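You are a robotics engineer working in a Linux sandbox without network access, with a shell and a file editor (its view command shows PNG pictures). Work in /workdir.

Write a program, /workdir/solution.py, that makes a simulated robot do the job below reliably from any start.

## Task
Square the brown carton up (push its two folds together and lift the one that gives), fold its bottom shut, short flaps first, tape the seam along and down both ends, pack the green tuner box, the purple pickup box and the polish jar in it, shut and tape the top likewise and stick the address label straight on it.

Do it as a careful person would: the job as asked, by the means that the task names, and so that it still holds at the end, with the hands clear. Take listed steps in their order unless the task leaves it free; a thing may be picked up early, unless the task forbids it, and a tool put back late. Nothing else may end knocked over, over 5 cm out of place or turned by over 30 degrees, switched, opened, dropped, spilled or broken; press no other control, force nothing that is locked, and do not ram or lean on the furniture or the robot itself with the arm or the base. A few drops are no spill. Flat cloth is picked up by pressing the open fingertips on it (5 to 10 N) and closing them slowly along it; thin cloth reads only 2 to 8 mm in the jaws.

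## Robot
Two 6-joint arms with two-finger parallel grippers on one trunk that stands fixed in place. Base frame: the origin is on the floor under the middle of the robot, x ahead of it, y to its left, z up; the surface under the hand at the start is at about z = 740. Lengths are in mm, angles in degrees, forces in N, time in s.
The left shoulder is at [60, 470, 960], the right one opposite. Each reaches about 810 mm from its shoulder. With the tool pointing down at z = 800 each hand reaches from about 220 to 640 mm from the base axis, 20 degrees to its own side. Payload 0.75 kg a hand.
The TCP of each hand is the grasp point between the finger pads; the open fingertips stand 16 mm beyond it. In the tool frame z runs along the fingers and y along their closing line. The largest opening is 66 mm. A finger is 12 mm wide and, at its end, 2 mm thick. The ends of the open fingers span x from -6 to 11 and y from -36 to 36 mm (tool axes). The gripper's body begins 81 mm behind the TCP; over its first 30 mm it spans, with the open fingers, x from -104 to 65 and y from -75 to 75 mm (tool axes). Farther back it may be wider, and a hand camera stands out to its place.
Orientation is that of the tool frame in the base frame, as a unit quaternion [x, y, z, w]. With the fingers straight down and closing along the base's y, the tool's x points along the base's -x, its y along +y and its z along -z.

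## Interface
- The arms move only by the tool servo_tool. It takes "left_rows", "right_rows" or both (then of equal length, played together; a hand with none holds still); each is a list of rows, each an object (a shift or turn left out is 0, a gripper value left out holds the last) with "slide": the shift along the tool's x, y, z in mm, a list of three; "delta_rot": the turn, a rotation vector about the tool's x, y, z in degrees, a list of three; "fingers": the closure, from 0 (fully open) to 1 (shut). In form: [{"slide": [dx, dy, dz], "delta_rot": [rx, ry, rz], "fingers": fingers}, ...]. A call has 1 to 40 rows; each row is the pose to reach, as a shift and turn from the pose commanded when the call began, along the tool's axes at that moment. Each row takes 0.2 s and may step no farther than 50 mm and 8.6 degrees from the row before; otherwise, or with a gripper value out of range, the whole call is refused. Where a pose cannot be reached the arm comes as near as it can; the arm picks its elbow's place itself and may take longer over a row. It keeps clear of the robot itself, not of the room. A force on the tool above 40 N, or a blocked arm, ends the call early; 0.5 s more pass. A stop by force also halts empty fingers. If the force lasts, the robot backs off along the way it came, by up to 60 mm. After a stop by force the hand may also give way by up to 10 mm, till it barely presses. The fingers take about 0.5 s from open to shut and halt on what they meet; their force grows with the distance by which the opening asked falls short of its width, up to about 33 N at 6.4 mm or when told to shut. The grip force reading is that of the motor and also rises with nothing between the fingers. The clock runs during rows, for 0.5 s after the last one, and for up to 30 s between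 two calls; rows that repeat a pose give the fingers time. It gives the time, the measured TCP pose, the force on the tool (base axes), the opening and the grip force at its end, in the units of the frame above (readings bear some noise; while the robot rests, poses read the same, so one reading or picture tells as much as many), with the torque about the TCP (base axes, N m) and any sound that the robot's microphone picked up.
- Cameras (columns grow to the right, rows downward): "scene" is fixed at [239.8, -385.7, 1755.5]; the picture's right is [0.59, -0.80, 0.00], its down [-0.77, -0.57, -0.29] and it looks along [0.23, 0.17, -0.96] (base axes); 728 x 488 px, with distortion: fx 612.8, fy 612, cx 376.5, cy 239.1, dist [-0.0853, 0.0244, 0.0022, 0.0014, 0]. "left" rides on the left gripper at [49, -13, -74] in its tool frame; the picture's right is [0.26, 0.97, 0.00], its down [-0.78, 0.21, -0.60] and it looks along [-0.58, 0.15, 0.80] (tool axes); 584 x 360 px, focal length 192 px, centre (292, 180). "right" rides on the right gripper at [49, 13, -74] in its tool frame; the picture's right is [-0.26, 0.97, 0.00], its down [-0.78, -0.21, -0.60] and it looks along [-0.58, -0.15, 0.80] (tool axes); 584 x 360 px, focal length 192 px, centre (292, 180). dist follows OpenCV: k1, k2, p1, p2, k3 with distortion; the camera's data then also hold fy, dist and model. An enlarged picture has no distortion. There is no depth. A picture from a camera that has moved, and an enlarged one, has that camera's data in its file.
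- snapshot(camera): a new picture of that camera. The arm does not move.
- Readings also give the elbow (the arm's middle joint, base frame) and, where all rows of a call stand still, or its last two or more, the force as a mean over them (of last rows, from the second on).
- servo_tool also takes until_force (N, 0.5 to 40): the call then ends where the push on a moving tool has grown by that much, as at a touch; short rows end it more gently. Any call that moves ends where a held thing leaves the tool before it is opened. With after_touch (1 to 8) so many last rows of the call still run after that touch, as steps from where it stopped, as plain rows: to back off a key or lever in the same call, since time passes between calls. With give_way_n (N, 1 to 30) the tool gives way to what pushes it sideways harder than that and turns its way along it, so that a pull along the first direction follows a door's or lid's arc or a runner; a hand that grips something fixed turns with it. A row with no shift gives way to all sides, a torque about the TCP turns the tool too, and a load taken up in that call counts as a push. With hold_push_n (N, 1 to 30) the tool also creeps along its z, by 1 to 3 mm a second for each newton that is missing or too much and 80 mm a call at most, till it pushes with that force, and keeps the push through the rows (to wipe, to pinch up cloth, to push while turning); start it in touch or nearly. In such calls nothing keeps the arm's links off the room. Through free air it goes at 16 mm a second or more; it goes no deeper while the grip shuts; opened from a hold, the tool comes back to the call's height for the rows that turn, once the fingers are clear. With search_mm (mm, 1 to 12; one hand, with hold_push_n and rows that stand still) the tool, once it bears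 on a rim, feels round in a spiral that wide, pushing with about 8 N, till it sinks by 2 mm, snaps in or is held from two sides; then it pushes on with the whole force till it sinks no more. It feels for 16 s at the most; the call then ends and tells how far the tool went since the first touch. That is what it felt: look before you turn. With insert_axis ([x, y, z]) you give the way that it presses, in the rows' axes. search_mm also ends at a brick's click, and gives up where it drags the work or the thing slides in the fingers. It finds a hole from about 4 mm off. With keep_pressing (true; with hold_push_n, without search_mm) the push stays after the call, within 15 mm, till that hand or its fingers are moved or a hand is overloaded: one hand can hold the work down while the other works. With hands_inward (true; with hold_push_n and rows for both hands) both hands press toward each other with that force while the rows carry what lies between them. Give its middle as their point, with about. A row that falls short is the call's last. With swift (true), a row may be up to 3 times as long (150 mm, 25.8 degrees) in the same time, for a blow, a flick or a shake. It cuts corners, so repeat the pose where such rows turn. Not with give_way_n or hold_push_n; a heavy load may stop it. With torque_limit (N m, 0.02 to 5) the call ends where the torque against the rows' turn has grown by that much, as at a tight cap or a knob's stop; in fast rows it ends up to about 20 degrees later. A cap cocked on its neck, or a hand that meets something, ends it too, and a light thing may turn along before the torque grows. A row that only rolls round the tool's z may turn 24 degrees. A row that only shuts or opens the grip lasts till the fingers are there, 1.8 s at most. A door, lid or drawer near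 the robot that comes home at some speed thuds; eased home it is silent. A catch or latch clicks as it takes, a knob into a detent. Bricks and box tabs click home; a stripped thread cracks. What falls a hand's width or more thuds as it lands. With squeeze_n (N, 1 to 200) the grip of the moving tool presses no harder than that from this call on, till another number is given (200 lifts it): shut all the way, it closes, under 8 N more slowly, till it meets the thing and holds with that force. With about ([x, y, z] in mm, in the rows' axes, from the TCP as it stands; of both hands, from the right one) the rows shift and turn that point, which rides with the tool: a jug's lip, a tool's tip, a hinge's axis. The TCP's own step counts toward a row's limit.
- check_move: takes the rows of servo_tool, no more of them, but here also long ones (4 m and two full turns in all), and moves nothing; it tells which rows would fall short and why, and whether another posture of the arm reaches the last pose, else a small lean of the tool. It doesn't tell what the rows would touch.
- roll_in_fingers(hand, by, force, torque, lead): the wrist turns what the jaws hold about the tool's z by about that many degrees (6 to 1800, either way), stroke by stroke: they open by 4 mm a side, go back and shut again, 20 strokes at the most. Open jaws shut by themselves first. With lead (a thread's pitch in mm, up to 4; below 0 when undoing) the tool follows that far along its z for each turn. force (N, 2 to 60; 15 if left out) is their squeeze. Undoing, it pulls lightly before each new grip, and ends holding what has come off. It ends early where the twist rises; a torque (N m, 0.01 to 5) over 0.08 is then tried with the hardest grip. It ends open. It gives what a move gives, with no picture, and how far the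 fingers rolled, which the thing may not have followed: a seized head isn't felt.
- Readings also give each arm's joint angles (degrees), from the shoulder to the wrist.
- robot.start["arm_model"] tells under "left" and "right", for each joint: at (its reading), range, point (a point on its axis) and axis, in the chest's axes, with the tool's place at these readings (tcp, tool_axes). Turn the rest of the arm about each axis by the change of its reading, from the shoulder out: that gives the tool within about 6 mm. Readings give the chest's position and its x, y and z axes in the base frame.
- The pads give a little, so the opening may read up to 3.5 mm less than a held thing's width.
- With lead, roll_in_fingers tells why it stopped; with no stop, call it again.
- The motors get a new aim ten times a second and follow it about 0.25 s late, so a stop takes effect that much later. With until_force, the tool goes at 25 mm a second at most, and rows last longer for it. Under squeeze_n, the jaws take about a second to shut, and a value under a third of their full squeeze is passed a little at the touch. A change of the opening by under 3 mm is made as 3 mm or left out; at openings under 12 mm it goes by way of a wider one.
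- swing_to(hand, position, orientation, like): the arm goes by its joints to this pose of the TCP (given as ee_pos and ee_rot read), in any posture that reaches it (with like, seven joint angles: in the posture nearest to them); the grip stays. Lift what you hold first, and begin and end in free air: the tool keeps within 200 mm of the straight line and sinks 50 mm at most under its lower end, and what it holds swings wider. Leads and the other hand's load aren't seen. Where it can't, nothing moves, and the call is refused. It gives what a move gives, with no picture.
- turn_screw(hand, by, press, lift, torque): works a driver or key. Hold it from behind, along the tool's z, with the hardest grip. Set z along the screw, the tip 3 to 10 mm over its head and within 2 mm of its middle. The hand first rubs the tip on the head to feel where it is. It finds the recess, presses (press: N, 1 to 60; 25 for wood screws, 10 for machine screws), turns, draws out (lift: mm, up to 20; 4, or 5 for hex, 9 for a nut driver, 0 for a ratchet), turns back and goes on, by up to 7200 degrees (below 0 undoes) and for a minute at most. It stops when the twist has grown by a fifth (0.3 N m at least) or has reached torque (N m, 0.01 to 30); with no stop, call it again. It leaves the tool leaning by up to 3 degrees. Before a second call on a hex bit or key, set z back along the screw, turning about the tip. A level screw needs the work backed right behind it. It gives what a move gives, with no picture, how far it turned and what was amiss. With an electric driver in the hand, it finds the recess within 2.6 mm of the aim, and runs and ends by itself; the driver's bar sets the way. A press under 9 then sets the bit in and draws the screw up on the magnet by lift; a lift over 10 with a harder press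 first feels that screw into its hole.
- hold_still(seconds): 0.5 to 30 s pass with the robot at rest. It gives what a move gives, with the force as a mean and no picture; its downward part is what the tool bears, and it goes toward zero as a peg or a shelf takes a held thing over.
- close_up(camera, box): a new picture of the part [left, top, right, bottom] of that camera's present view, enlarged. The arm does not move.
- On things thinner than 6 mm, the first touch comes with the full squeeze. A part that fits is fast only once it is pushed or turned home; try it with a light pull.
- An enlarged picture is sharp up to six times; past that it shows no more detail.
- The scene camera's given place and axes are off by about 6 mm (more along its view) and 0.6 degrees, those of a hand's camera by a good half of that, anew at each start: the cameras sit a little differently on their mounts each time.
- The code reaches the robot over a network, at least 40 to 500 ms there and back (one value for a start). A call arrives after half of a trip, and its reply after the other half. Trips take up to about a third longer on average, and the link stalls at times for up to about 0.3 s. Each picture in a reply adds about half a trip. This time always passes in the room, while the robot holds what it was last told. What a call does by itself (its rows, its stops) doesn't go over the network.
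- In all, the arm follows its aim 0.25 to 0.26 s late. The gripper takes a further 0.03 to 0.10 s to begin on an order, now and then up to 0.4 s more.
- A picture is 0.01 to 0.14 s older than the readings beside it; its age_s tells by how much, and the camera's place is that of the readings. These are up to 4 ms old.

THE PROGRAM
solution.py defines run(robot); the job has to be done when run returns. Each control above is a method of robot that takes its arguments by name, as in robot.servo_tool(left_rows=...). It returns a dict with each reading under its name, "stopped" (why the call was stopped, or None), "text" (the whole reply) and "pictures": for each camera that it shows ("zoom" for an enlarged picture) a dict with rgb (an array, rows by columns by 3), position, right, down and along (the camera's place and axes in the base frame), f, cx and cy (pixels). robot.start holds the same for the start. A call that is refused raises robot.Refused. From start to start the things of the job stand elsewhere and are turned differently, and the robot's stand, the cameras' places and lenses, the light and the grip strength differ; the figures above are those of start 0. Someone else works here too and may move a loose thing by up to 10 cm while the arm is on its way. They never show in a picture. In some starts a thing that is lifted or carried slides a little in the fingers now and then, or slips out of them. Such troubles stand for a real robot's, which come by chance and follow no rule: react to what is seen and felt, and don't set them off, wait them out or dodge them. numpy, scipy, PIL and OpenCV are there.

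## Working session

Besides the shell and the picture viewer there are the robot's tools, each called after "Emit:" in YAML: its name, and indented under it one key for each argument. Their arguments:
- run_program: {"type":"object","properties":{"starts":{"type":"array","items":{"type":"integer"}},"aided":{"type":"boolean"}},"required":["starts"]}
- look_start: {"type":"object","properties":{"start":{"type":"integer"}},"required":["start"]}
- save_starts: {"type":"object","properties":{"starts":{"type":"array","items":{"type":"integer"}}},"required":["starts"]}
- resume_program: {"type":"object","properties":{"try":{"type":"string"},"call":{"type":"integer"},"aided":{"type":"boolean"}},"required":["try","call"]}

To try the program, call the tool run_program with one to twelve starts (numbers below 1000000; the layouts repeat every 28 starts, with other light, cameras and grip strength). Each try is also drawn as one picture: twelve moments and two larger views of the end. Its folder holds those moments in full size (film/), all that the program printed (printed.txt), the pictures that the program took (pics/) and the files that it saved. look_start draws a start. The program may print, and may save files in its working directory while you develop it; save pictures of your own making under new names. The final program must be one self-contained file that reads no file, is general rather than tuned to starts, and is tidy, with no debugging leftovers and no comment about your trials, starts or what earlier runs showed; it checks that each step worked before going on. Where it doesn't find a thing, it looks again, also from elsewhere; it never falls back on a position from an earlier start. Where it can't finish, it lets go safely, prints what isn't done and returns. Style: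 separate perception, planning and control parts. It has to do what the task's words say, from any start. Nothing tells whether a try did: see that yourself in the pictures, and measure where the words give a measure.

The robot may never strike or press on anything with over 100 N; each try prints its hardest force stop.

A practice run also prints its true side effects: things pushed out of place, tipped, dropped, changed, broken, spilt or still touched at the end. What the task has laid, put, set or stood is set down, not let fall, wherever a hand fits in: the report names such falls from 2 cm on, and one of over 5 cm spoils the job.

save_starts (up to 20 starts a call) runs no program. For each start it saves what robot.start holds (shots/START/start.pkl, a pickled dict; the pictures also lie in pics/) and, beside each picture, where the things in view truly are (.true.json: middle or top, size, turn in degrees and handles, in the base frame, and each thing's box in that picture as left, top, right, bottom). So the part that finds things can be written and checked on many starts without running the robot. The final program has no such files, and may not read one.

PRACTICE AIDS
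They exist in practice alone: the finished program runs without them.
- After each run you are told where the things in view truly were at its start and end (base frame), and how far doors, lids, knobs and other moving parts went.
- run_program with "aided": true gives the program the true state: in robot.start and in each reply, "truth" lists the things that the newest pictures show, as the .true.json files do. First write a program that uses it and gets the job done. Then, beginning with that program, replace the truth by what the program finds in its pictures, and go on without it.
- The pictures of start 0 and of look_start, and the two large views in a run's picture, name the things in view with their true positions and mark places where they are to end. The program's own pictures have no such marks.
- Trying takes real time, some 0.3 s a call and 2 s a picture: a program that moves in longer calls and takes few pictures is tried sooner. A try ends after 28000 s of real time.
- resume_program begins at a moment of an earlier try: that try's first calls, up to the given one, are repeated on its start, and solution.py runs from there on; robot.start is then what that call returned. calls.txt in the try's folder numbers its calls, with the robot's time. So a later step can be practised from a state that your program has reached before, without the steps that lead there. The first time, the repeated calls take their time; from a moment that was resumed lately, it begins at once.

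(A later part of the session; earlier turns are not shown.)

```bash
cd /workdir; cat dev/xd.py; cat mk.py; cat final.py; cat all.sh
```

```text
def gun_truth(tag):
    j=JOB; j.rig.robot.snapshot(camera='right'); t=TRUTH.get('red tape gun',{}); g=j.things['tape gun']
    print('   GUN',tag,'#%d'%j.rig.robot.n,g.lie,I(g.values),'handle',I(apply(g.middle,(-125,-24,0))),'| true',t.get('centre'),t.get('yaw'),t.get('tilt'),t.get('handles'),'' if t.get('n')==j.rig.robot.n else 'OLD')
_lt=locate_tumbled; _sa=shown_area; AREAS=[]
def shown_area(views,thing):
    r=_sa(views,thing)
    if getattr(thing,'name','')=='tape gun': AREAS.append('%s:%d'%(thing.lie,r/100))
    return r
def locate_tumbled(views,gun,middle,reach):
    AREAS.clear(); t=time.process_time(); r=_lt(views,gun,middle,reach); print('   tumbled',r,*AREAS,'cpu %.0f'%(time.process_time()-t))
    keep('gun',views,middle,reach,dict(TRUTH.get('red tape gun',{}))); gun_truth('seen'); return r
def locate(views,thing,middle,reach): return _locate(views,thing,middle,reach)
wrap('hoist_gun',lambda j,r,*a:show('hoisted','right'))
wrap('lift',lambda j,r,h,w,path:len(path)>4 and gun_truth('hanging %s w %.1f z %.0f'%(r,j.rig.arm[h].width,j.rig.at(h)[2,3])))
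def x_drop(j):
    gun=j.things['tape gun']; rig=j.rig; k0=int(rig.robot.start['left_ee_pos'][0]); rng=np.random.default_rng(k0); home=None
    for k in range(k0,k0+4):
        kind=('over','left','right','head')[k%4]
        try:
            print('TRIAL',kind)
            if kind=='over':
                T=plan_gun(gun.frame,GUN_GRASP); j.travel('right',shifted(T,110*Z),0.2,[T]); j.see('right',gun); home=gun.frame if home is None else home
                def both(flip,yaw):
                    return swinging(gun.middle,15,flip,HOISTING,0.7),swinging(place(500,home[1,3],yaw,TABLE+29)@pose(R=rot(X,180)),180-38,flip,LOWERING)
                up,down=_best([both(f,y+rng.uniform(-10,10)) for f in (0,180) for y in (0,-30,-55)],lambda b:sum(strain('right',route(p[0],p[1:],40)) for p in b)+rng.uniform(0,1),'x',20)
                middle=j.hoist_gun(up,down)
            else:
                f=j.pick_gun(); home=f if home is None else home
                if kind=='head': T=plan_laying(home,GUN_GRASP)[0]
                else:
                    def at(roll,pitch,yaw):
                        G=place(max(home[0,3],500),home[1,3],yaw,TABLE)@pose(R=ry(pitch)@rot(X,roll)); T=G@GUN_GRASP
                        return shifted(T,(TABLE+22-min(apply(G,GUN)[:,2].min(),apply(T,hand_points())[:,2].min()))*Z)
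                    T=_best([at(r*(1 if kind=='left' else -1),p,y) for r in (85,100) for p in (0,10,20) for y in (-30,-15,0,15,30)],lambda T:strain('right',[shifted(T,100*Z),T])+(T[2,3]-TABLE)/100,'x',30)
                    j.travel('right',shifted(T,100*Z),then=[T],without=['tape gun'])
                j.travel('right',T,without=['tape gun']) if kind=='head' else rig.move('right',T,mm=15)
                j.release('right',0); middle=rig.at('right')[:2,3]
                rig.move('right',shifted(rig.goal('right'),-70*rig.goal('right')[:3,2]),shifted(rig.goal('right'),-70*rig.goal('right')[:3,2]+100*Z))
            gun.values=vec(*home[:2,3],heading(home[:,0]))
            j.right_gun(middle)
            if gap(gun.frame,home)[0]>22 or gap(gun.frame,home)[1]>14: j.pick_gun(); j.return_gun(home)
            gun_truth('RIGHTED '+I(gap(gun.frame,home)))
        except Trouble as e:
            print('TRIAL FAILED',kind,e); gun_truth('failed'); j.let_go()
            if gun.lie!='flat' or kind=='over': return
_flatten=Job.flatten; OFF={}
def x_off(j): OFF.update(right=12,left=9)
def flatten(self,hand,H,*a):
    return _flatten(self,hand,shifted(H,-OFF.pop(hand,0)*H[:3,1]),*a)
Job.flatten=flatten
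#!/usr/bin/env python3
"""mk.py stage,stage,... [extra files] [@try_start:stage] [-v] -> solution.py"""
import sys,glob,pickle,base64
files='base shape eye find geo plan job dbg'.split(); res=None; tail=''
for a in sys.argv[2:]:
    if a.startswith('@'): res=a[1:].split(':')
    elif '=' in a:
        n,st=a.split('='); tail+='BY_START[%r]=%r\n'%(tuple(pickle.load(open('/workdir/shots/%s/start.pkl'%n,'rb'))['left_ee_pos']),st.split(','))
    elif a=='-v': tail+='VERBOSE=True\n'
    else: files.append(a)
src='\n\n'.join(open('/workdir/dev/'+a+'.py').read() for a in files)+'\nSTAGES=%r\n'%sys.argv[1].split(',')+tail
if res:
    t,s=res[0].split('_'); d='/workdir/runs/%03d_start%s'%(int(t),s); best=None
    with open(d+'/states.pkl','rb') as f:
        try:
            while True:
                st=pickle.load(f)
                if st['name']==res[1].rstrip('1') and not (best and res[1].endswith('1')): best=st
        except EOFError: pass
    print('resume',d,'state n',best['n'],'first call',open(d+'/calls.txt').readline().strip())
    src+='RESUME=%r\n'%base64.b64encode(pickle.dumps(best))
open('/workdir/solution.py','w').write(src)
compile(src,'solution.py','exec')
#!/usr/bin/env python3
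"""final.py -> solution.py without the development part"""
src='\n\n'.join(open('/workdir/dev/'+a+'.py').read().rstrip('\n')+'\n' for a in 'base shape eye find geo plan job main'.split())
open('/workdir/solution.py','w').write(src)
compile(src,'solution.py','exec')
print(len(src.split('\n')),'lines')
#!/bin/bash
./mk.py survey,clear_table,square_up,stand_up,close_flaps,tape,turn_over,pack,close_flaps,tape,label "$@"; ./names.py | grep -E "UNDEF|unknown attrs: \{"
```

```bash
cd /workdir; S=survey,clear_table,square_up,stand_up,x_off,close_flaps; ./mk.py survey,x_drop xd 311=$S 297=$S 303=$S 306=$S; ./names.py | tail -5; grep -n "def find_gun" -A95 dev/job.py
```

```text
unused: _notes run x_drop x_off
unused methods: Job.survey Job.clear_table Job.stand_up Job.close_flaps Job.tape Job.turn_over Job.pack Job.label
unknown attrs: set()
twice: {'shown_area', 'fit_carton', 'fit_gun', 'BY_START', 'locate_fallen', 'locate_tumbled', 'tape_is_whole', 'nearest', 'locate', 'Job', 'Rig', 'ERRORS', 'STAGES', 'best'}
658:    def find_gun(self, middle):
659-        """Finds the tape gun, however it lies: first from afar, then from nearer."""
660-        gun = self.things['tape gun']
661-        for distance, reach in ((470, 240), (360, 90)):
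662-            views = [self.look_at('right', (*middle, TABLE), distance, turn) for turn in (-40, 0, 40)]
663-            if not locate_tumbled(views + [self.sight.view('scene')], gun, middle, reach) and reach < 100:
664-                raise Trouble('the tape gun is not to be seen')
665-            middle = apply(gun.middle, -35 * X)[:2]
666-
667-    def right_gun(self, middle):
668-        """Finds the fallen tape gun and sees to it that it lies flat, so that it can be taken up."""
669-        rig, gun = self.rig, self.things['tape gun']
670-        before = gun.frame
671-        for _ in range(TRIES):
672-            self.find_gun(middle)
673-            T, middle = gun.middle @ GUN_GRASP, gun.values[:2]
674-            if gun.lie == 'flat' and strain('right', [shifted(T, 110 * Z), T]) < 4:
675-                return
676-            if gun.lie in ('flat', 'upside down'):
677-                middle = self.hoist_gun(*plan_righting(gun, before, self.blocks('tape gun')))
678-            else:
679-                first, *path = plan_toppling(gun, self.blocks('tape gun'))
680-                self.travel('right', first, 1, path)
681-                rig.move('right', *path, mm=7)
682-                rig.grip('right', 0)
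683-        raise Trouble('the tape gun could not be laid flat')
684-
685-    def hoist_gun(self, up, down):
686-        """Lifts the gun by its tail, so that it swings in the fingers, and lays it down anew; gives where to look for it."""
687-        rig, arm = self.rig, self.rig.arm['right']
688-        self.travel('right', up[0], 0.2, up[1:])
689-        if rig.lower('right', *(shifted(up[1], height * Z) for height in (45, 20, 0))):
690-            arm.load, self.held['right'] = [(3, 0 * Z, 3 * Z)], lattice((-90, 90), (-70, 70), (150, 290))
691-            rig.grip('right', 1)
692-            if self.lift('right', GUN_WIDTH, up[2:]):
693-                self.travel('right', down[0], then=down[1:], without=['tape gun'])
694-                if self.holds('right', GUN_WIDTH):
695-                    rig.move('right', *down[1:], mm=12)
696-        self.release('right', 0.2)
697-        rig.move('right', shifted(rig.goal('right'), 100 * Z), fingers=0.2)
698-        return rig.at('right')[:2, 3]
699-
700-    def pick_gun(self):
701-        """Takes the tape gun up; gives the frame in which it was found lying."""
702-        rig, gun, arm, found = self.rig, self.things['tape gun'], self.rig.arm['right'], []
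703-        for _ in range(2 * TRIES):
704-            before = gun.frame
705-            T = plan_gun(before, GUN_GRASP)
706-            self.travel('right', shifted(T, 110 * Z), 0.2, [T])
707-            if not self.see('right', gun) or gap(before, gun.frame)[0] > 20 or gap(before, gun.frame)[1] > 10:
708-                continue
709-            T, self.on_gun, found = gun.frame @ inv(before) @ T, GUN_GRASP, found + [gun.frame]
710-            if rig.lower('right', *(shifted(T, height * Z) for height in (45, 20, 0))):
711-                arm.load, arm.point = [(3, apply(inv(GUN_GRASP), (-15, -8, 0)), 3 * Z)], apply(inv(GUN_GRASP), ROLLER)
712-                self.held['right'] = apply(inv(GUN_GRASP), GUN)
713-                rig.grip('right', 1)
714-                if self.lift('right', GUN_WIDTH, [shifted(T, 110 * Z)]):
715-                    return found[0]
716-            rig.move('right', shifted(T, 110 * Z))
717-        raise Trouble('the tape gun could not be taken up')
718-
719-    def take_gun(self, U):
720-        """Brings the tape gun to the carton's right end; gives the frame in which it lay."""
721-        found, path = [], gun_path(U, TAPE_START + TAPE_OVER + TAPE_MIDDLE + TAPE_ALONG)
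722-        for _ in range(TRIES):
723-            found.append(self.pick_gun())
724-            if self.carry('right', self.things['tape gun'], GUN_WIDTH, gun_pose(U, *GUN_SHOWN[0]), path):
725-                return found[0]
726-        raise Trouble('the tape gun keeps slipping')
727-
728-    def return_gun(self, home):
729-        gun = self.things['tape gun']
730-        for _ in range(TRIES):
731-            first, *path, T = plan_laying(home, self.on_gun)
732-            if self.carry('right', gun, GUN_WIDTH, first, path + [T], path):
733-                self.put('right', T, 0.2)
734-                self.rig.move('right', shifted(T, 110 * Z))
735-                gun.values, gun.z = vec(*home[:2, 3], heading(home[:, 0])), TABLE
736-                self.see('right', gun)
737-            shift, turn = gap(gun.frame, home)
738-            if shift < 22 and turn < 14:
739-                return
740-            self.pick_gun()
741-        raise Trouble('the tape gun could not be put back')
742-
743-    def see_gun(self, U):
744-        """Shows the gun to the cameras beside the carton's right end, to learn how it lies in the fingers."""
745-        rig = self.rig
746-        for row in GUN_SHOWN:
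747-            rig.move('right', gun_pose(U, *row, self.on_gun), mm=15)
748-            views = [self.sight.view(camera) for camera in ('left', 'scene')]
749-            for view in views:
750-                view.hide(self.carton.solids, 3)
751-            grasp, agreement = fit_gun(views, rig.at('right'), self.on_gun)
752-            if agreement > 0.35:
753-                self.on_gun = grasp
```

Emit:
run_program:
  starts: [311,297,303,306,312,313,314,315,316,317,318,319]
  aided: true

```text
start 311: the program ran to its end; ended at 501 s after 240 calls; force stops 0; side effects: parts carton back bottom is still touched; parts carton front bottom is still touched; pc pickup is still touched; pc tuners is still touched; pc polish is still touched; picture: runs/110_start311/film.png
truly, at the start (base frame, mm): green tuner box middle [468.0, 282.0, 757.0], turned 149.0 degrees; brown carton inside top [410.0, -222.0, 828.0], turned -81.0 degrees; purple pickup box middle [445.0, 6.0, 759.0], turned -87.0 degrees; polish jar middle [442.0, 155.0, 761.0], turned -9.0 degrees; address label middle [507.0, 64.0, 815.0], turned -72.0 degrees; brown carton front bottom flap middle [362.0, -229.0, 742.0], turned to 0.0 degrees (shut 90.0, open 0.0); brown carton left bottom flap middle [360.0, -194.0, 749.0], turned to 0.0 degrees (shut 90.0, open 0.0); brown carton left wall middle [449.0, -180.0, 749.0], turned to 2.0 degrees (shut 90.0, open 0.0); brown carton back bottom flap middle [387.0, -397.0, 752.0], turned to 0.0 degrees (shut 90.0, open 0.0); brown carton back wall middle [480.0, -383.0, 752.0], turned to 178.0 degrees (shut 90.0, open 0.0); brown carton right bottom flap middle [396.0, -431.0, 745.0], turned to -0.0 degrees (shut 90.0,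 open 0.0); brown carton left top flap middle [538.0, -167.0, 749.0], turned to 0.0 degrees (shut 90.0, open 0.0); brown carton right wall middle [485.0, -418.0, 745.0], turned to 2.0 degrees (shut 90.0, open 0.0); brown carton front top flap middle [547.0, -201.0, 742.0], turned to 0.0 degrees (shut 90.0, open 0.0); brown carton back top flap middle [573.0, -369.0, 752.0], turned to 0.0 degrees (shut 90.0, open 0.0); brown carton right top flap middle [574.0, -404.0, 745.0], turned to -0.0 degrees (shut 90.0, open 0.0)
truly, at the end (base frame, mm): brown carton middle [316.0, -246.0, 876.0], turned -56.0 degrees; green tuner box middle [4.0, -86.0, 850.0], turned -179.0 degrees; brown carton inside top [387.0, -198.0, 921.0], turned -56.0 degrees; purple pickup box middle [2.0, 84.0, 852.0], turned 180.0 degrees; polish jar middle [1.0, -7.0, 854.0], turned -124.0 degrees; address label middle [507.0, 64.0, 815.0], turned -72.0 degrees; brown carton left bottom flap middle [343.0, -132.0, 923.0], turned to 90.0 degrees (shut 90.0, open 0.0); brown carton left wall middle [320.0, -97.0, 875.0], turned to 90.0 degrees (shut 90.0, open 0.0); brown carton front bottom flap middle [351.0, -222.0, 927.0], turned to 90.3 degrees (shut 90.0, open 0.0); brown carton right bottom flap middle [431.0, -263.0, 924.0], turned to 90.0 degrees (shut 90.0, open 0.0); brown carton back bottom flap middle [423.0, -173.0, 928.0], turned to 90.3 degrees (shut 90.0, open 0.0); brown carton right wall middle [456.0, -299.0, 878.0], turned to 90.0 degrees (shut 90.0, open 0.0); brown carton back wall middle [460.0, -149.0, 878.0], turned to 90.0 degrees (shut 90.0, open 0.0); brown carton front top flap middle [318.0, -246.0, 782.0], turned to 0.6 degrees (shut 90.0, open 0.0); brown carton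 back top flap middle [461.0, -150.0, 784.0], turned to 0.4 degrees (shut 90.0, open 0.0); brown carton right top flap middle [457.0, -299.0, 788.0], turned to -0.0 degrees (shut 90.0, open 0.0)
truly, parts that move: brown carton front bottom flap turns from 90 (shut) to 0 (open) degrees: 0 at the start, -3.7 to 90.3 on the way, 90.3 at the end; brown carton left bottom flap turns from 90 (shut) to 0 (open) degrees: 0 at the start, 0 to 116.2 on the way, 90 at the end; brown carton left wall turns from 90 (shut) to 0 (open) degrees: 2 at the start, 2 to 135 on the way, 90 at the end; brown carton back bottom flap turns from 90 (shut) to 0 (open) degrees: 0 at the start, -1.5 to 90.3 on the way, 90.3 at the end; brown carton back wall turns from 90 (shut) to 0 (open) degrees: 178 at the start, 45 to 178 on the way, 90 at the end; brown carton right bottom flap turns from 90 (shut) to 0 (open) degrees: -0 at the start, -0.9 to 108.1 on the way, 90 at the end; brown carton left top flap turns from 90 (shut) to 0 (open) degrees: 0 at the start, 0 to 2 on the way, 0.9 at the end; brown carton right wall turns from 90 (shut) to 0 (open) degrees: 2 at the start, 2 to 135 on the way, 90 at the end

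start 297: the program ran to its end; ended at 414 s after 238 calls; force stops 0; side effects: parts carton back bottom is still touched; parts carton front bottom is still touched; pc pickup is still touched; pc tuners is still touched; pc polish is still touched; picture: runs/110_start297/film.png
truly, at the start (base frame, mm): brown carton middle [484.0, -184.0, 742.0], turned -91.0 degrees; green tuner box middle [493.0, 34.0, 757.0], turned -144.0 degrees; brown carton inside top [440.0, -184.0, 828.0], turned -91.0 degrees; purple pickup box middle [368.0, 47.0, 759.0], turned 74.0 degrees; polish jar middle [376.0, 154.0, 761.0], turned -52.0 degrees; address label middle [585.0, 106.0, 815.0], turned -91.0 degrees; brown carton front bottom flap middle [391.0, -183.0, 742.0], turned to 0.0 degrees (shut 90.0, open 0.0); brown carton left bottom flap middle [395.0, -148.0, 749.0], turned to 0.0 degrees (shut 90.0, open 0.0); brown carton back bottom flap middle [387.0, -352.0, 752.0], turned to 0.0 degrees (shut 90.0, open 0.0); brown carton left wall middle [485.0, -149.0, 749.0], turned to 2.0 degrees (shut 90.0, open 0.0); brown carton back wall middle [481.0, -354.0, 752.0], turned to 178.0 degrees (shut 90.0, open 0.0); brown carton left top flap middle [575.0, -151.0, 749.0], turned to 0.0 degrees (shut 90.0, open 0.0); brown carton front top flap middle [578.0, -186.0, 742.0], turned to 0.0 degrees (shut 90.0, open 0.0); label feeder middle [645.0, 105.0, 777.0], turned -91.0 degrees; brown carton back top flap middle [575.0, -356.0, 752.0], turned to 0.0 degrees (shut 90.0, open 0.0)
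truly, at the end (base frame, mm): brown carton middle [315.0, -242.0, 876.0], turned -58.0 degrees; green tuner box middle [11.0, 78.0, 850.0], turned 2.0 degrees; brown carton inside top [389.0, -196.0, 921.0], turned -58.0 degrees; purple pickup box middle [11.0, -87.0, 852.0], turned 0.0 degrees; polish jar middle [11.0, -3.0, 854.0], turned -59.0 degrees; address label middle [585.0, 106.0, 815.0], turned -91.0 degrees; brown carton left bottom flap middle [347.0, -127.0, 923.0], turned to 90.0 degrees (shut 90.0, open 0.0); brown carton left wall middle [323.0, -91.0, 876.0], turned to 91.2 degrees (shut 90.0, open 0.0); brown carton right bottom flap middle [428.0, -261.0, 923.0], turned to 90.0 degrees (shut 90.0, open 0.0); brown carton front bottom flap middle [352.0, -219.0, 927.0], turned to 90.3 degrees (shut 90.0, open 0.0); brown carton back bottom flap middle [424.0, -169.0, 927.0], turned to 90.3 degrees (shut 90.0, open 0.0); brown carton right wall middle [452.0, -297.0, 877.0], turned to 91.2 degrees (shut 90.0, open 0.0); brown carton back wall middle [460.0, -147.0, 877.0], turned to 88.8 degrees (shut 90.0, open 0.0); brown carton left top flap middle [324.0, -91.0, 786.0], turned to 0.8 degrees (shut 90.0, open 0.0); brown carton front top flap middle [314.0, -243.0, 783.0], turned to -1.8 degrees (shut 90.0, open 0.0); brown carton back top flap middle [460.0, -148.0, 783.0], turned to 1.9 degrees (shut 90.0, open 0.0)
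truly, parts that move: brown carton front bottom flap turns from 90 (shut) to 0 (open) degrees: 0 at the start, -1.5 to 90.3 on the way, 90.3 at the end; brown carton left bottom flap turns from 90 (shut) to 0 (open) degrees: 0 at the start, -0.6 to 113.4 on the way, 90 at the end; brown carton back bottom flap turns from 90 (shut) to 0 (open) degrees: 0 at the start, -1.1 to 90.3 on the way, 90.3 at the end; brown carton left wall turns from 90 (shut) to 0 (open) degrees: 2 at the start, 2 to 135 on the way, 91.2 at the end; brown carton back wall turns from 90 (shut) to 0 (open) degrees: 178 at the start, 45 to 178 on the way, 88.8 at the end; brown carton left top flap turns from 90 (shut) to 0 (open) degrees: 0 at the start, 0 to 0.8 on the way, 0.8 at the end; brown carton front top flap turns from 90 (shut) to 0 (open) degrees: 0 at the start, -1.8 to 2.1 on the way, -1.8 at the end; brown carton back top flap turns from 90 (shut) to 0 (open) degrees: 0 at the start, -1 to 1.9 on the way, 1.9 at the end

start 303: the program ran to its end; ended at 404 s after 239 calls; force stops 0; side effects: parts carton back bottom is still touched; parts carton front bottom is still touched; pc pickup is still touched; pc tuners is still touched; pc polish is still touched; picture: runs/110_start303/film.png
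truly, at the start (base frame, mm): brown carton middle [435.0, -151.0, 742.0], turned -84.0 degrees; green tuner box middle [439.0, 233.0, 757.0], turned 155.0 degrees; brown carton inside top [390.0, -155.0, 828.0], turned -84.0 degrees; purple pickup box middle [309.0, 180.0, 759.0], turned -63.0 degrees; polish jar middle [425.0, 61.0, 761.0], turned 28.0 degrees; address label middle [550.0, 112.0, 815.0], turned -63.0 degrees; brown carton left bottom flap middle [342.0, -125.0, 749.0], turned to 0.0 degrees (shut 90.0, open 0.0); brown carton front bottom flap middle [341.0, -160.0, 742.0], turned to 0.0 degrees (shut 90.0, open 0.0); brown carton left wall middle [431.0, -116.0, 749.0], turned to 2.0 degrees (shut 90.0, open 0.0); brown carton back bottom flap middle [359.0, -329.0, 752.0], turned to 0.0 degrees (shut 90.0, open 0.0); brown carton back wall middle [452.0, -320.0, 752.0], turned to 178.0 degrees (shut 90.0, open 0.0); brown carton left top flap middle [521.0, -107.0, 749.0], turned to 0.0 degrees (shut 90.0, open 0.0); brown carton front top flap middle [528.0, -141.0, 742.0], turned to 0.0 degrees (shut 90.0, open 0.0); brown carton back top flap middle [545.0, -310.0, 752.0], turned to 0.0 degrees (shut 90.0, open 0.0); label feeder middle [603.0, 139.0, 777.0], turned -63.0 degrees; leaflet middle [766.0, -179.0, 873.0], turned -86.0 degrees
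truly, at the end (base frame, mm): brown carton middle [315.0, -241.0, 876.0], turned -55.0 degrees; green tuner box middle [7.0, -79.0, 850.0], turned -180.0 degrees; brown carton inside top [385.0, -191.0, 921.0], turned -55.0 degrees; purple pickup box middle [7.0, 1.0, 852.0], turned 1.0 degrees; polish jar middle [7.0, 82.0, 854.0], turned 30.0 degrees; address label middle [550.0, 112.0, 815.0], turned -63.0 degrees; brown carton left bottom flap middle [340.0, -124.0, 923.0], turned to 90.0 degrees (shut 90.0, open 0.0); brown carton left wall middle [314.0, -90.0, 876.0], turned to 91.1 degrees (shut 90.0, open 0.0); brown carton right bottom flap middle [429.0, -254.0, 923.0], turned to 90.0 degrees (shut 90.0, open 0.0); brown carton front bottom flap middle [350.0, -216.0, 926.0], turned to 90.3 degrees (shut 90.0, open 0.0); brown carton back bottom flap middle [419.0, -162.0, 927.0], turned to 90.3 degrees (shut 90.0, open 0.0); brown carton right wall middle [455.0, -288.0, 876.0], turned to 91.1 degrees (shut 90.0, open 0.0); brown carton back wall middle [454.0, -137.0, 876.0], turned to 88.8 degrees (shut 90.0, open 0.0); brown carton left top flap middle [314.0, -89.0, 786.0], turned to -0.2 degrees (shut 90.0, open 0.0); brown carton right top flap middle [455.0, -288.0, 786.0], turned to 0.4 degrees (shut 90.0, open 0.0); leaflet middle [766.0, -179.0, 873.0], turned -86.0 degrees
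truly, parts that move: brown carton left bottom flap turns from 90 (shut) to 0 (open) degrees: 0 at the start, -0.7 to 114.2 on the way, 90 at the end; brown carton front bottom flap turns from 90 (shut) to 0 (open) degrees: 0 at the start, -0.9 to 90.3 on the way, 90.3 at the end; brown carton left wall turns from 90 (shut) to 0 (open) degrees: 2 at the start, 2 to 135 on the way, 91.1 at the end; brown carton back bottom flap turns from 90 (shut) to 0 (open) degrees: 0 at the start, -1.4 to 90.3 on the way, 90.3 at the end; brown carton back wall turns from 90 (shut) to 0 (open) degrees: 178 at the start, 45 to 178 on the way, 88.8 at the end; brown carton left top flap turns from 90 (shut) to 0 (open) degrees: 0 at the start, -7.8 to 0 on the way, -0.2 at the end; brown carton front top flap turns from 90 (shut) to 0 (open) degrees: 0 at the start, 0 to 20.9 on the way, 7.9 at the end; brown carton back top flap turns from 90 (shut) to 0 (open) degrees: 0 at the start, -1.4 to 1.9 on the way, 0.4 at the end

start 306: the program ran to its end; ended at 593 s after 352 calls; force stops 0; side effects: parts carton back bottom is still touched; parts carton front bottom is still touched; pc pickup is still touched; pc tuners is still touched; pc polish is still touched; picture: runs/110_start306/film.png
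truly, at the start (base frame, mm): green tuner box middle [521.0, -6.0, 757.0], turned -76.0 degrees; brown carton inside top [461.0, -242.0, 828.0], turned -103.0 degrees; purple pickup box middle [413.0, 15.0, 759.0], turned -91.0 degrees; polish jar middle [426.0, 179.0, 761.0], turned -40.0 degrees; address label middle [577.0, 8.0, 815.0], turned -87.0 degrees; brown carton front bottom flap middle [413.0, -231.0, 742.0], turned to 0.0 degrees (shut 90.0, open 0.0); brown carton left bottom flap middle [425.0, -197.0, 749.0], turned to 0.0 degrees (shut 90.0, open 0.0); brown carton back bottom flap middle [375.0, -396.0, 752.0], turned to 0.0 degrees (shut 90.0, open 0.0); brown carton left wall middle [513.0, -218.0, 749.0], turned to 2.0 degrees (shut 90.0, open 0.0); brown carton back wall middle [466.0, -417.0, 752.0], turned to 178.0 degrees (shut 90.0, open 0.0); brown carton right bottom flap middle [371.0, -431.0, 745.0], turned to -0.0 degrees (shut 90.0, open 0.0); brown carton right wall middle [458.0, -452.0, 745.0], turned to 2.0 degrees (shut 90.0, open 0.0); brown carton left top flap middle [600.0, -238.0, 749.0], turned to 0.0 degrees (shut 90.0, open 0.0); brown carton front top flap middle [596.0, -273.0, 742.0], turned to 0.0 degrees (shut 90.0, open 0.0); label feeder middle [637.0, 11.0, 777.0], turned -87.0 degrees; brown carton back top flap middle [558.0, -439.0, 752.0], turned to 0.0 degrees (shut 90.0, open 0.0)
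truly, at the end (base frame, mm): brown carton middle [303.0, -223.0, 876.0], turned -63.0 degrees; green tuner box middle [9.0, 81.0, 850.0], turned -179.0 degrees; brown carton inside top [380.0, -183.0, 921.0], turned -63.0 degrees; purple pickup box middle [11.0, 2.0, 852.0], turned -179.0 degrees; polish jar middle [12.0, -83.0, 854.0], turned -57.0 degrees; address label middle [577.0, 8.0, 815.0], turned -87.0 degrees; brown carton left bottom flap middle [345.0, -111.0, 923.0], turned to 90.0 degrees (shut 90.0, open 0.0); brown carton left wall middle [325.0, -73.0, 876.0], turned to 91.1 degrees (shut 90.0, open 0.0); brown carton right bottom flap middle [414.0, -253.0, 924.0], turned to 90.0 degrees (shut 90.0, open 0.0); brown carton front bottom flap middle [341.0, -203.0, 927.0], turned to 90.3 degrees (shut 90.0, open 0.0); brown carton back bottom flap middle [418.0, -161.0, 927.0], turned to 90.3 degrees (shut 90.0, open 0.0); brown carton right wall middle [435.0, -291.0, 877.0], turned to 91.1 degrees (shut 90.0, open 0.0); brown carton back wall middle [456.0, -141.0, 877.0], turned to 89.0 degrees (shut 90.0, open 0.0); brown carton front top flap middle [303.0, -223.0, 783.0], turned to -0.4 degrees (shut 90.0, open 0.0); brown carton back top flap middle [456.0, -142.0, 783.0], turned to 1.7 degrees (shut 90.0, open 0.0); brown carton right top flap middle [435.0, -291.0, 787.0], turned to 0.1 degrees (shut 90.0, open 0.0)
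truly, parts that move: brown carton front bottom flap turns from 90 (shut) to 0 (open) degrees: 0 at the start, -1.7 to 90.3 on the way, 90.3 at the end; brown carton left bottom flap turns from 90 (shut) to 0 (open) degrees: 0 at the start, -0.8 to 121 on the way, 90 at the end; brown carton back bottom flap turns from 90 (shut) to 0 (open) degrees: 0 at the start, -1.2 to 90.3 on the way, 90.3 at the end; brown carton left wall turns from 90 (shut) to 0 (open) degrees: 2 at the start, 2 to 135 on the way, 91.1 at the end; brown carton back wall turns from 90 (shut) to 0 (open) degrees: 178 at the start, 45 to 178 on the way, 89 at the end; brown carton right bottom flap turns from 90 (shut) to 0 (open) degrees: -0 at the start, -0.5 to 108 on the way, 90 at the end; brown carton right wall turns from 90 (shut) to 0 (open) degrees: 2 at the start, 2 to 135 on the way, 91.1 at the end; brown carton left top flap turns from 90 (shut) to 0 (open) degrees: 0 at the start, -1.2 to 0.2 on the way, 0.2 at the end

start 312: the program ran to its end; ended at 244 s after 103 calls; force stops 0; side effects: none; picture: runs/110_start312/film.png
truly, at the start (base frame, mm): brown carton middle [445.0, -115.0, 742.0], turned -90.0 degrees; green tuner box middle [444.0, 108.0, 757.0], turned 102.0 degrees; brown carton inside top [400.0, -115.0, 828.0], turned -90.0 degrees; purple pickup box middle [332.0, 126.0, 759.0], turned 155.0 degrees; polish jar middle [353.0, 249.0, 761.0], turned -56.0 degrees; address label middle [516.0, 125.0, 815.0], turned -90.0 degrees; brown carton front bottom flap middle [351.0, -115.0, 742.0], turned to 0.0 degrees (shut 90.0, open 0.0); brown carton left bottom flap middle [355.0, -80.0, 749.0], turned to 0.0 degrees (shut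 90.0, open 0.0); brown carton left wall middle [445.0, -80.0, 749.0], turned to 2.0 degrees (shut 90.0, open 0.0); brown carton back bottom flap middle [351.0, -285.0, 752.0], turned to 0.0 degrees (shut 90.0, open 0.0); brown carton back wall middle [445.0, -285.0, 752.0], turned to 178.0 degrees (shut 90.0, open 0.0); brown carton right bottom flap middle [355.0, -320.0, 745.0], turned to -0.0 degrees (shut 90.0, open 0.0); brown carton right wall middle [445.0, -320.0, 745.0], turned to 2.0 degrees (shut 90.0, open 0.0); brown carton front top flap middle [539.0, -115.0, 742.0], turned to 0.0 degrees (shut 90.0, open 0.0); brown carton left top flap middle [535.0, -80.0, 749.0], turned to 0.0 degrees (shut 90.0, open 0.0); brown carton back top flap middle [539.0, -285.0, 752.0], turned to 0.0 degrees (shut 90.0, open 0.0)
truly, at the end (base frame, mm): green tuner box middle [444.0, 108.0, 757.0], turned 102.0 degrees; brown carton inside top [401.0, -118.0, 833.0], turned -90.0 degrees; purple pickup box middle [332.0, 126.0, 759.0], turned 155.0 degrees; polish jar middle [353.0, 249.0, 761.0], turned -56.0 degrees; address label middle [516.0, 125.0, 815.0], turned -90.0 degrees
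truly, parts that move: brown carton front bottom flap turns from 90 (shut) to 0 (open) degrees: 0 at the start, 0 to 0.1 on the way, 0.1 at the end; brown carton left bottom flap turns from 90 (shut) to 0 (open) degrees: 0 at the start, 0 to 0 on the way, 0 at the end; brown carton left wall turns from 90 (shut) to 0 (open) degrees: 2 at the start, 2 to 2 on the way, 2 at the end; brown carton back bottom flap turns from 90 (shut) to 0 (open) degrees: 0 at the start, 0 to 0.5 on the way, 0.5 at the end; brown carton back wall turns from 90 (shut) to 0 (open) degrees: 178 at the start, 178 to 178 on the way, 178 at the end; brown carton right bottom flap turns from 90 (shut) to 0 (open) degrees: -0 at the start, -0.1 to -0 on the way, -0.1 at the end; brown carton right wall turns from 90 (shut) to 0 (open) degrees: 2 at the start, 2 to 2 on the way, 2 at the end; brown carton front top flap turns from 90 (shut) to 0 (open) degrees: 0 at the start, 0 to 0 on the way, 0 at the end

start 313: the program ran to its end; ended at 458 s after 192 calls; force stops 0; side effects: none; picture: runs/110_start313/film.png
truly, at the start (base frame, mm): brown carton middle [491.0, -70.0, 742.0], turned -85.0 degrees; green tuner box middle [544.0, 180.0, 757.0], turned -90.0 degrees; brown carton inside top [447.0, -73.0, 828.0], turned -85.0 degrees; purple pickup box middle [436.0, 155.0, 759.0], turned -22.0 degrees; polish jar middle [483.0, 323.0, 761.0], turned -119.0 degrees; address label middle [605.0, 245.0, 815.0], turned -111.0 degrees; brown carton left bottom flap middle [399.0, -42.0, 749.0], turned to 0.0 degrees (shut 90.0, open 0.0); brown carton front bottom flap middle [398.0, -77.0, 742.0], turned to 0.0 degrees (shut 90.0, open 0.0); brown carton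 left wall middle [488.0, -35.0, 749.0], turned to 2.0 degrees (shut 90.0, open 0.0); brown carton back bottom flap middle [412.0, -247.0, 752.0], turned to 0.0 degrees (shut 90.0, open 0.0); brown carton left top flap middle [578.0, -27.0, 749.0], turned to 0.0 degrees (shut 90.0, open 0.0); brown carton back wall middle [505.0, -239.0, 752.0], turned to 178.0 degrees (shut 90.0, open 0.0); brown carton front top flap middle [585.0, -62.0, 742.0], turned to 0.0 degrees (shut 90.0, open 0.0); label feeder middle [661.0, 224.0, 777.0], turned -111.0 degrees; brown carton back top flap middle [599.0, -231.0, 752.0], turned to 0.0 degrees (shut 90.0, open 0.0)
truly, at the end (base frame, mm): green tuner box middle [544.0, 180.0, 757.0], turned -90.0 degrees; brown carton inside top [447.0, -73.0, 828.0], turned -85.0 degrees; purple pickup box middle [436.0, 155.0, 759.0], turned -22.0 degrees; polish jar middle [483.0, 323.0, 761.0], turned -119.0 degrees; address label middle [605.0, 245.0, 815.0], turned -111.0 degrees; red tape gun middle [472.0, -439.0, 769.0], turned 8.0 degrees; brown carton right bottom flap middle [418.0, -281.0, 745.0], turned to -0.0 degrees (shut 90.0, open 0.0); brown carton back bottom flap middle [412.0, -247.0, 751.0], turned to 0.4 degrees (shut 90.0, open 0.0); brown carton back wall middle [505.0, -239.0, 752.0], turned to 178.0 degrees (shut 90.0, open 0.0); brown carton right top flap middle [598.0, -267.0, 745.0], turned to 0.0 degrees (shut 90.0, open 0.0); brown carton back top flap middle [599.0, -231.0, 752.0], turned to 0.0 degrees (shut 90.0, open 0.0)
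truly, parts that move: brown carton left bottom flap turns from 90 (shut) to 0 (open) degrees: 0 at the start, 0 to 0 on the way, 0 at the end; brown carton front bottom flap turns from 90 (shut) to 0 (open) degrees: 0 at the start, 0 to 0 on the way, 0 at the end; brown carton left wall turns from 90 (shut) to 0 (open) degrees: 2 at the start, 2 to 2 on the way, 2 at the end; brown carton back bottom flap turns from 90 (shut) to 0 (open) degrees: 0 at the start, 0 to 0.4 on the way, 0.4 at the end; brown carton left top flap turns from 90 (shut) to 0 (open) degrees: 0 at the start, 0 to 0 on the way, 0 at the end; brown carton back wall turns from 90 (shut) to 0 (open) degrees: 178 at the start, 178 to 178 on the way, 178 at the end; brown carton front top flap turns from 90 (shut) to 0 (open) degrees: 0 at the start, 0 to 0 on the way, -0 at the end; brown carton back top flap turns from 90 (shut) to 0 (open) degrees: 0 at the start, 0 to 0 on the way, 0 at the end

start 314: the program ran to its end; ended at 249 s after 120 calls; force stops 0; side effects: pc gun on the floor; picture: runs/110_start314/film.png
truly, at the start (base frame, mm): green tuner box middle [362.0, 57.0, 757.0], turned -145.0 degrees; brown carton inside top [440.0, -174.0, 828.0], turned -107.0 degrees; purple pickup box middle [479.0, 245.0, 759.0], turned -129.0 degrees; polish jar middle [350.0, 220.0, 761.0], turned -36.0 degrees; address label middle [542.0, 64.0, 815.0], turned -85.0 degrees; brown carton left bottom flap middle [407.0, -127.0, 749.0], turned to 0.0 degrees (shut 90.0, open 0.0); brown carton front bottom flap middle [393.0, -160.0, 742.0], turned to 0.0 degrees (shut 90.0, open 0.0); label feeder middle [602.0, 69.0, 777.0], turned -85.0 degrees; brown carton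 back bottom flap middle [344.0, -323.0, 752.0], turned to 0.0 degrees (shut 90.0, open 0.0); brown carton left wall middle [493.0, -153.0, 749.0], turned to 2.0 degrees (shut 90.0, open 0.0); brown carton back wall middle [434.0, -349.0, 752.0], turned to 178.0 degrees (shut 90.0, open 0.0); brown carton left top flap middle [579.0, -178.0, 749.0], turned to 0.0 degrees (shut 90.0, open 0.0); brown carton front top flap middle [573.0, -213.0, 742.0], turned to 0.0 degrees (shut 90.0, open 0.0); brown carton back top flap middle [524.0, -376.0, 752.0], turned to 0.0 degrees (shut 90.0, open 0.0)
truly, at the end (base frame, mm): green tuner box middle [362.0, 57.0, 757.0], turned -145.0 degrees; brown carton inside top [440.0, -174.0, 829.0], turned -107.0 degrees; purple pickup box middle [479.0, 245.0, 759.0], turned -129.0 degrees; polish jar middle [350.0, 220.0, 761.0], turned -36.0 degrees; address label middle [542.0, 64.0, 815.0], turned -85.0 degrees
truly, parts that move: brown carton left bottom flap turns from 90 (shut) to 0 (open) degrees: 0 at the start, 0 to 0 on the way, -0 at the end; brown carton front bottom flap turns from 90 (shut) to 0 (open) degrees: 0 at the start, 0 to 0.2 on the way, 0.2 at the end; brown carton back bottom flap turns from 90 (shut) to 0 (open) degrees: 0 at the start, 0 to 0.5 on the way, 0.5 at the end; brown carton left wall turns from 90 (shut) to 0 (open) degrees: 2 at the start, 2 to 2 on the way, 2 at the end; brown carton back wall turns from 90 (shut) to 0 (open) degrees: 178 at the start, 178 to 178 on the way, 178 at the end; brown carton left top flap turns from 90 (shut) to 0 (open) degrees: 0 at the start, 0 to 0 on the way, 0 at the end; brown carton front top flap turns from 90 (shut) to 0 (open) degrees: 0 at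 the start, 0 to 0 on the way, 0 at the end; brown carton back top flap turns from 90 (shut) to 0 (open) degrees: 0 at the start, 0 to 0 on the way, 0 at the end

start 315: the program ran to its end; ended at 252 s after 120 calls; force stops 0; side effects: none; picture: runs/110_start315/film.png
truly, at the start (base frame, mm): green tuner box middle [477.0, 205.0, 757.0], turned -22.0 degrees; brown carton inside top [410.0, -117.0, 828.0], turned -102.0 degrees; purple pickup box middle [381.0, 73.0, 759.0], turned 147.0 degrees; polish jar middle [502.0, 91.0, 761.0], turned -152.0 degrees; address label middle [616.0, 142.0, 815.0], turned -114.0 degrees; brown carton left bottom flap middle [373.0, -73.0, 749.0], turned to 0.0 degrees (shut 90.0, open 0.0); brown carton front bottom flap middle [362.0, -107.0, 742.0], turned to 0.0 degrees (shut 90.0, open 0.0); brown carton back bottom flap middle [326.0, -273.0, 752.0], turned to 0.0 degrees (shut 90.0, open 0.0); brown carton left wall middle [461.0, -92.0, 749.0], turned to 2.0 degrees (shut 90.0, open 0.0); brown carton back wall middle [418.0, -293.0, 752.0], turned to 178.0 degrees (shut 90.0, open 0.0); brown carton left top flap middle [549.0, -111.0, 749.0], turned to 0.0 degrees (shut 90.0, open 0.0); brown carton front top flap middle [545.0, -146.0, 742.0], turned to 0.0 degrees (shut 90.0, open 0.0)
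truly, at the end (base frame, mm): green tuner box middle [477.0, 205.0, 757.0], turned -22.0 degrees; brown carton inside top [409.0, -120.0, 833.0], turned -102.0 degrees; purple pickup box middle [381.0, 73.0, 759.0], turned 147.0 degrees; polish jar middle [502.0, 91.0, 761.0], turned -152.0 degrees; address label middle [616.0, 142.0, 815.0], turned -114.0 degrees
truly, parts that move: brown carton left bottom flap turns from 90 (shut) to 0 (open) degrees: 0 at the start, 0 to 0.3 on the way, 0.3 at the end; brown carton front bottom flap turns from 90 (shut) to 0 (open) degrees: 0 at the start, 0 to 0 on the way, 0 at the end; brown carton back bottom flap turns from 90 (shut) to 0 (open) degrees: 0 at the start, 0 to 0.4 on the way, 0.4 at the end; brown carton left wall turns from 90 (shut) to 0 (open) degrees: 2 at the start, 2 to 2 on the way, 2 at the end; brown carton back wall turns from 90 (shut) to 0 (open) degrees: 178 at the start, 178 to 178 on the way, 178 at the end; brown carton left top flap turns from 90 (shut) to 0 (open) degrees: 0 at the start, 0 to 0.2 on the way, 0.2 at the end; brown carton front top flap turns from 90 (shut) to 0 (open) degrees: 0 at the start, -0.1 to 0 on the way, -0.1 at the end; brown carton back top flap turns from 90 (shut) to 0 (open) degrees: 0 at the start, 0 to 0.3 on the way, 0.3 at the end

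start 316: the program ran to its end; ended at 254 s after 112 calls; force stops 0; side effects: pc gun on the floor; picture: runs/110_start316/film.png
truly, at the start (base frame, mm): brown carton middle [509.0, -140.0, 742.0], turned -95.0 degrees; green tuner box middle [472.0, 218.0, 757.0], turned 71.0 degrees; brown carton inside top [465.0, -136.0, 828.0], turned -95.0 degrees; purple pickup box middle [409.0, 39.0, 759.0], turned 17.0 degrees; polish jar middle [367.0, 316.0, 761.0], turned -13.0 degrees; address label middle [566.0, 125.0, 815.0], turned -90.0 degrees; brown carton front bottom flap middle [416.0, -132.0, 742.0], turned to 0.0 degrees (shut 90.0, open 0.0); brown carton left bottom flap middle [422.0, -98.0, 749.0], turned to 0.0 degrees (shut 90.0, open 0.0); brown carton back bottom flap middle [402.0, -302.0, 752.0], turned to 0.0 degrees (shut 90.0, open 0.0); brown carton left wall middle [512.0, -105.0, 749.0], turned to 2.0 degrees (shut 90.0, open 0.0); brown carton right bottom flap middle [403.0, -337.0, 745.0], turned to -0.0 degrees (shut 90.0, open 0.0); brown carton back wall middle [495.0, -309.0, 752.0], turned to 178.0 degrees (shut 90.0, open 0.0); brown carton left top flap middle [602.0, -112.0, 749.0], turned to 0.0 degrees (shut 90.0, open 0.0); brown carton front top flap middle [603.0, -148.0, 742.0], turned to 0.0 degrees (shut 90.0, open 0.0); brown carton back top flap middle [589.0, -317.0, 752.0], turned to 0.0 degrees (shut 90.0, open 0.0); label feeder middle [626.0, 125.0, 777.0], turned -90.0 degrees
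truly, at the end (base frame, mm): brown carton middle [509.0, -140.0, 742.0], turned -95.0 degrees; green tuner box middle [472.0, 218.0, 757.0], turned 71.0 degrees; brown carton inside top [465.0, -136.0, 829.0], turned -95.0 degrees; purple pickup box middle [409.0, 39.0, 759.0], turned 17.0 degrees; polish jar middle [367.0, 316.0, 761.0], turned -13.0 degrees; address label middle [566.0, 125.0, 815.0], turned -90.0 degrees
truly, parts that move: brown carton front bottom flap turns from 90 (shut) to 0 (open) degrees: 0 at the start, 0 to 0.2 on the way, 0.2 at the end; brown carton left bottom flap turns from 90 (shut) to 0 (open) degrees: 0 at the start, 0 to 0 on the way, 0 at the end; brown carton back bottom flap turns from 90 (shut) to 0 (open) degrees: 0 at the start, 0 to 0.6 on the way, 0.6 at the end; brown carton left wall turns from 90 (shut) to 0 (open) degrees: 2 at the start, 2 to 2 on the way, 2 at the end; brown carton right bottom flap turns from 90 (shut) to 0 (open) degrees: -0 at the start, -0.3 to -0 on the way, -0.3 at the end; brown carton back wall turns from 90 (shut) to 0 (open) degrees: 178 at the start, 178 to 178 on the way, 178 at the end; brown carton left top flap turns from 90 (shut) to 0 (open) degrees: 0 at the start, 0 to 0 on the way, 0 at the end; brown carton front top flap turns from 90 (shut) to 0 (open) degrees: 0 at the start, 0 to 0.1 on the way, 0.1 at the end

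start 317: the program ran to its end; ended at 267 s after 124 calls; force stops 1, the hardest at 40 N; side effects: pc gun is still touched; picture: runs/110_start317/film.png
truly, at the start (base frame, mm): green tuner box middle [419.0, 119.0, 757.0], turned -80.0 degrees; brown carton inside top [440.0, -117.0, 828.0], turned -101.0 degrees; purple pickup box middle [321.0, 153.0, 759.0], turned 137.0 degrees; polish jar middle [367.0, 254.0, 761.0], turned 178.0 degrees; address label middle [516.0, 75.0, 815.0], turned -90.0 degrees; brown carton front bottom flap middle [392.0, -108.0, 742.0], turned to 0.0 degrees (shut 90.0, open 0.0); brown carton back bottom flap middle [360.0, -275.0, 752.0], turned to 0.0 degrees (shut 90.0, open 0.0); brown carton left bottom flap middle [402.0, -74.0, 749.0], turned to 0.0 degrees (shut 90.0, open 0.0); brown carton left wall middle [490.0, -91.0, 749.0], turned to 2.0 degrees (shut 90.0, open 0.0); brown carton back wall middle [452.0, -292.0, 752.0], turned to 178.0 degrees (shut 90.0, open 0.0); brown carton left top flap middle [579.0, -108.0, 749.0], turned to 0.0 degrees (shut 90.0, open 0.0); brown carton front top flap middle [576.0, -143.0, 742.0], turned to 0.0 degrees (shut 90.0, open 0.0); brown carton back top flap middle [544.0, -310.0, 752.0], turned to 0.0 degrees (shut 90.0, open 0.0); label feeder middle [576.0, 75.0, 777.0], turned -90.0 degrees
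truly, at the end (base frame, mm): green tuner box middle [419.0, 119.0, 757.0], turned -80.0 degrees; brown carton inside top [444.0, -114.0, 829.0], turned -101.0 degrees; purple pickup box middle [321.0, 153.0, 759.0], turned 137.0 degrees; polish jar middle [367.0, 254.0, 761.0], turned 178.0 degrees; address label middle [516.0, 75.0, 815.0], turned -90.0 degrees
truly, parts that move: brown carton front bottom flap turns from 90 (shut) to 0 (open) degrees: 0 at the start, 0 to 0 on the way, 0 at the end; brown carton back bottom flap turns from 90 (shut) to 0 (open) degrees: 0 at the start, 0 to 0.5 on the way, 0.5 at the end; brown carton left bottom flap turns from 90 (shut) to 0 (open) degrees: 0 at the start, 0 to 0.3 on the way, 0.3 at the end; brown carton left wall turns from 90 (shut) to 0 (open) degrees: 2 at the start, 2 to 2 on the way, 2 at the end; brown carton back wall turns from 90 (shut) to 0 (open) degrees: 178 at the start, 178 to 178 on the way, 178 at the end; brown carton left top flap turns from 90 (shut) to 0 (open) degrees: 0 at the start, 0 to 0 on the way, 0 at the end; brown carton front top flap turns from 90 (shut) to 0 (open) degrees: 0 at the start, 0 to 0 on the way, 0 at the end; brown carton back top flap turns from 90 (shut) to 0 (open) degrees: 0 at the start, 0 to 0.1 on the way, 0.1 at the end

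start 318: the program ran to its end; ended at 199 s after 94 calls; force stops 1, the hardest at 40 N; side effects: none; picture: runs/110_start318/film.png
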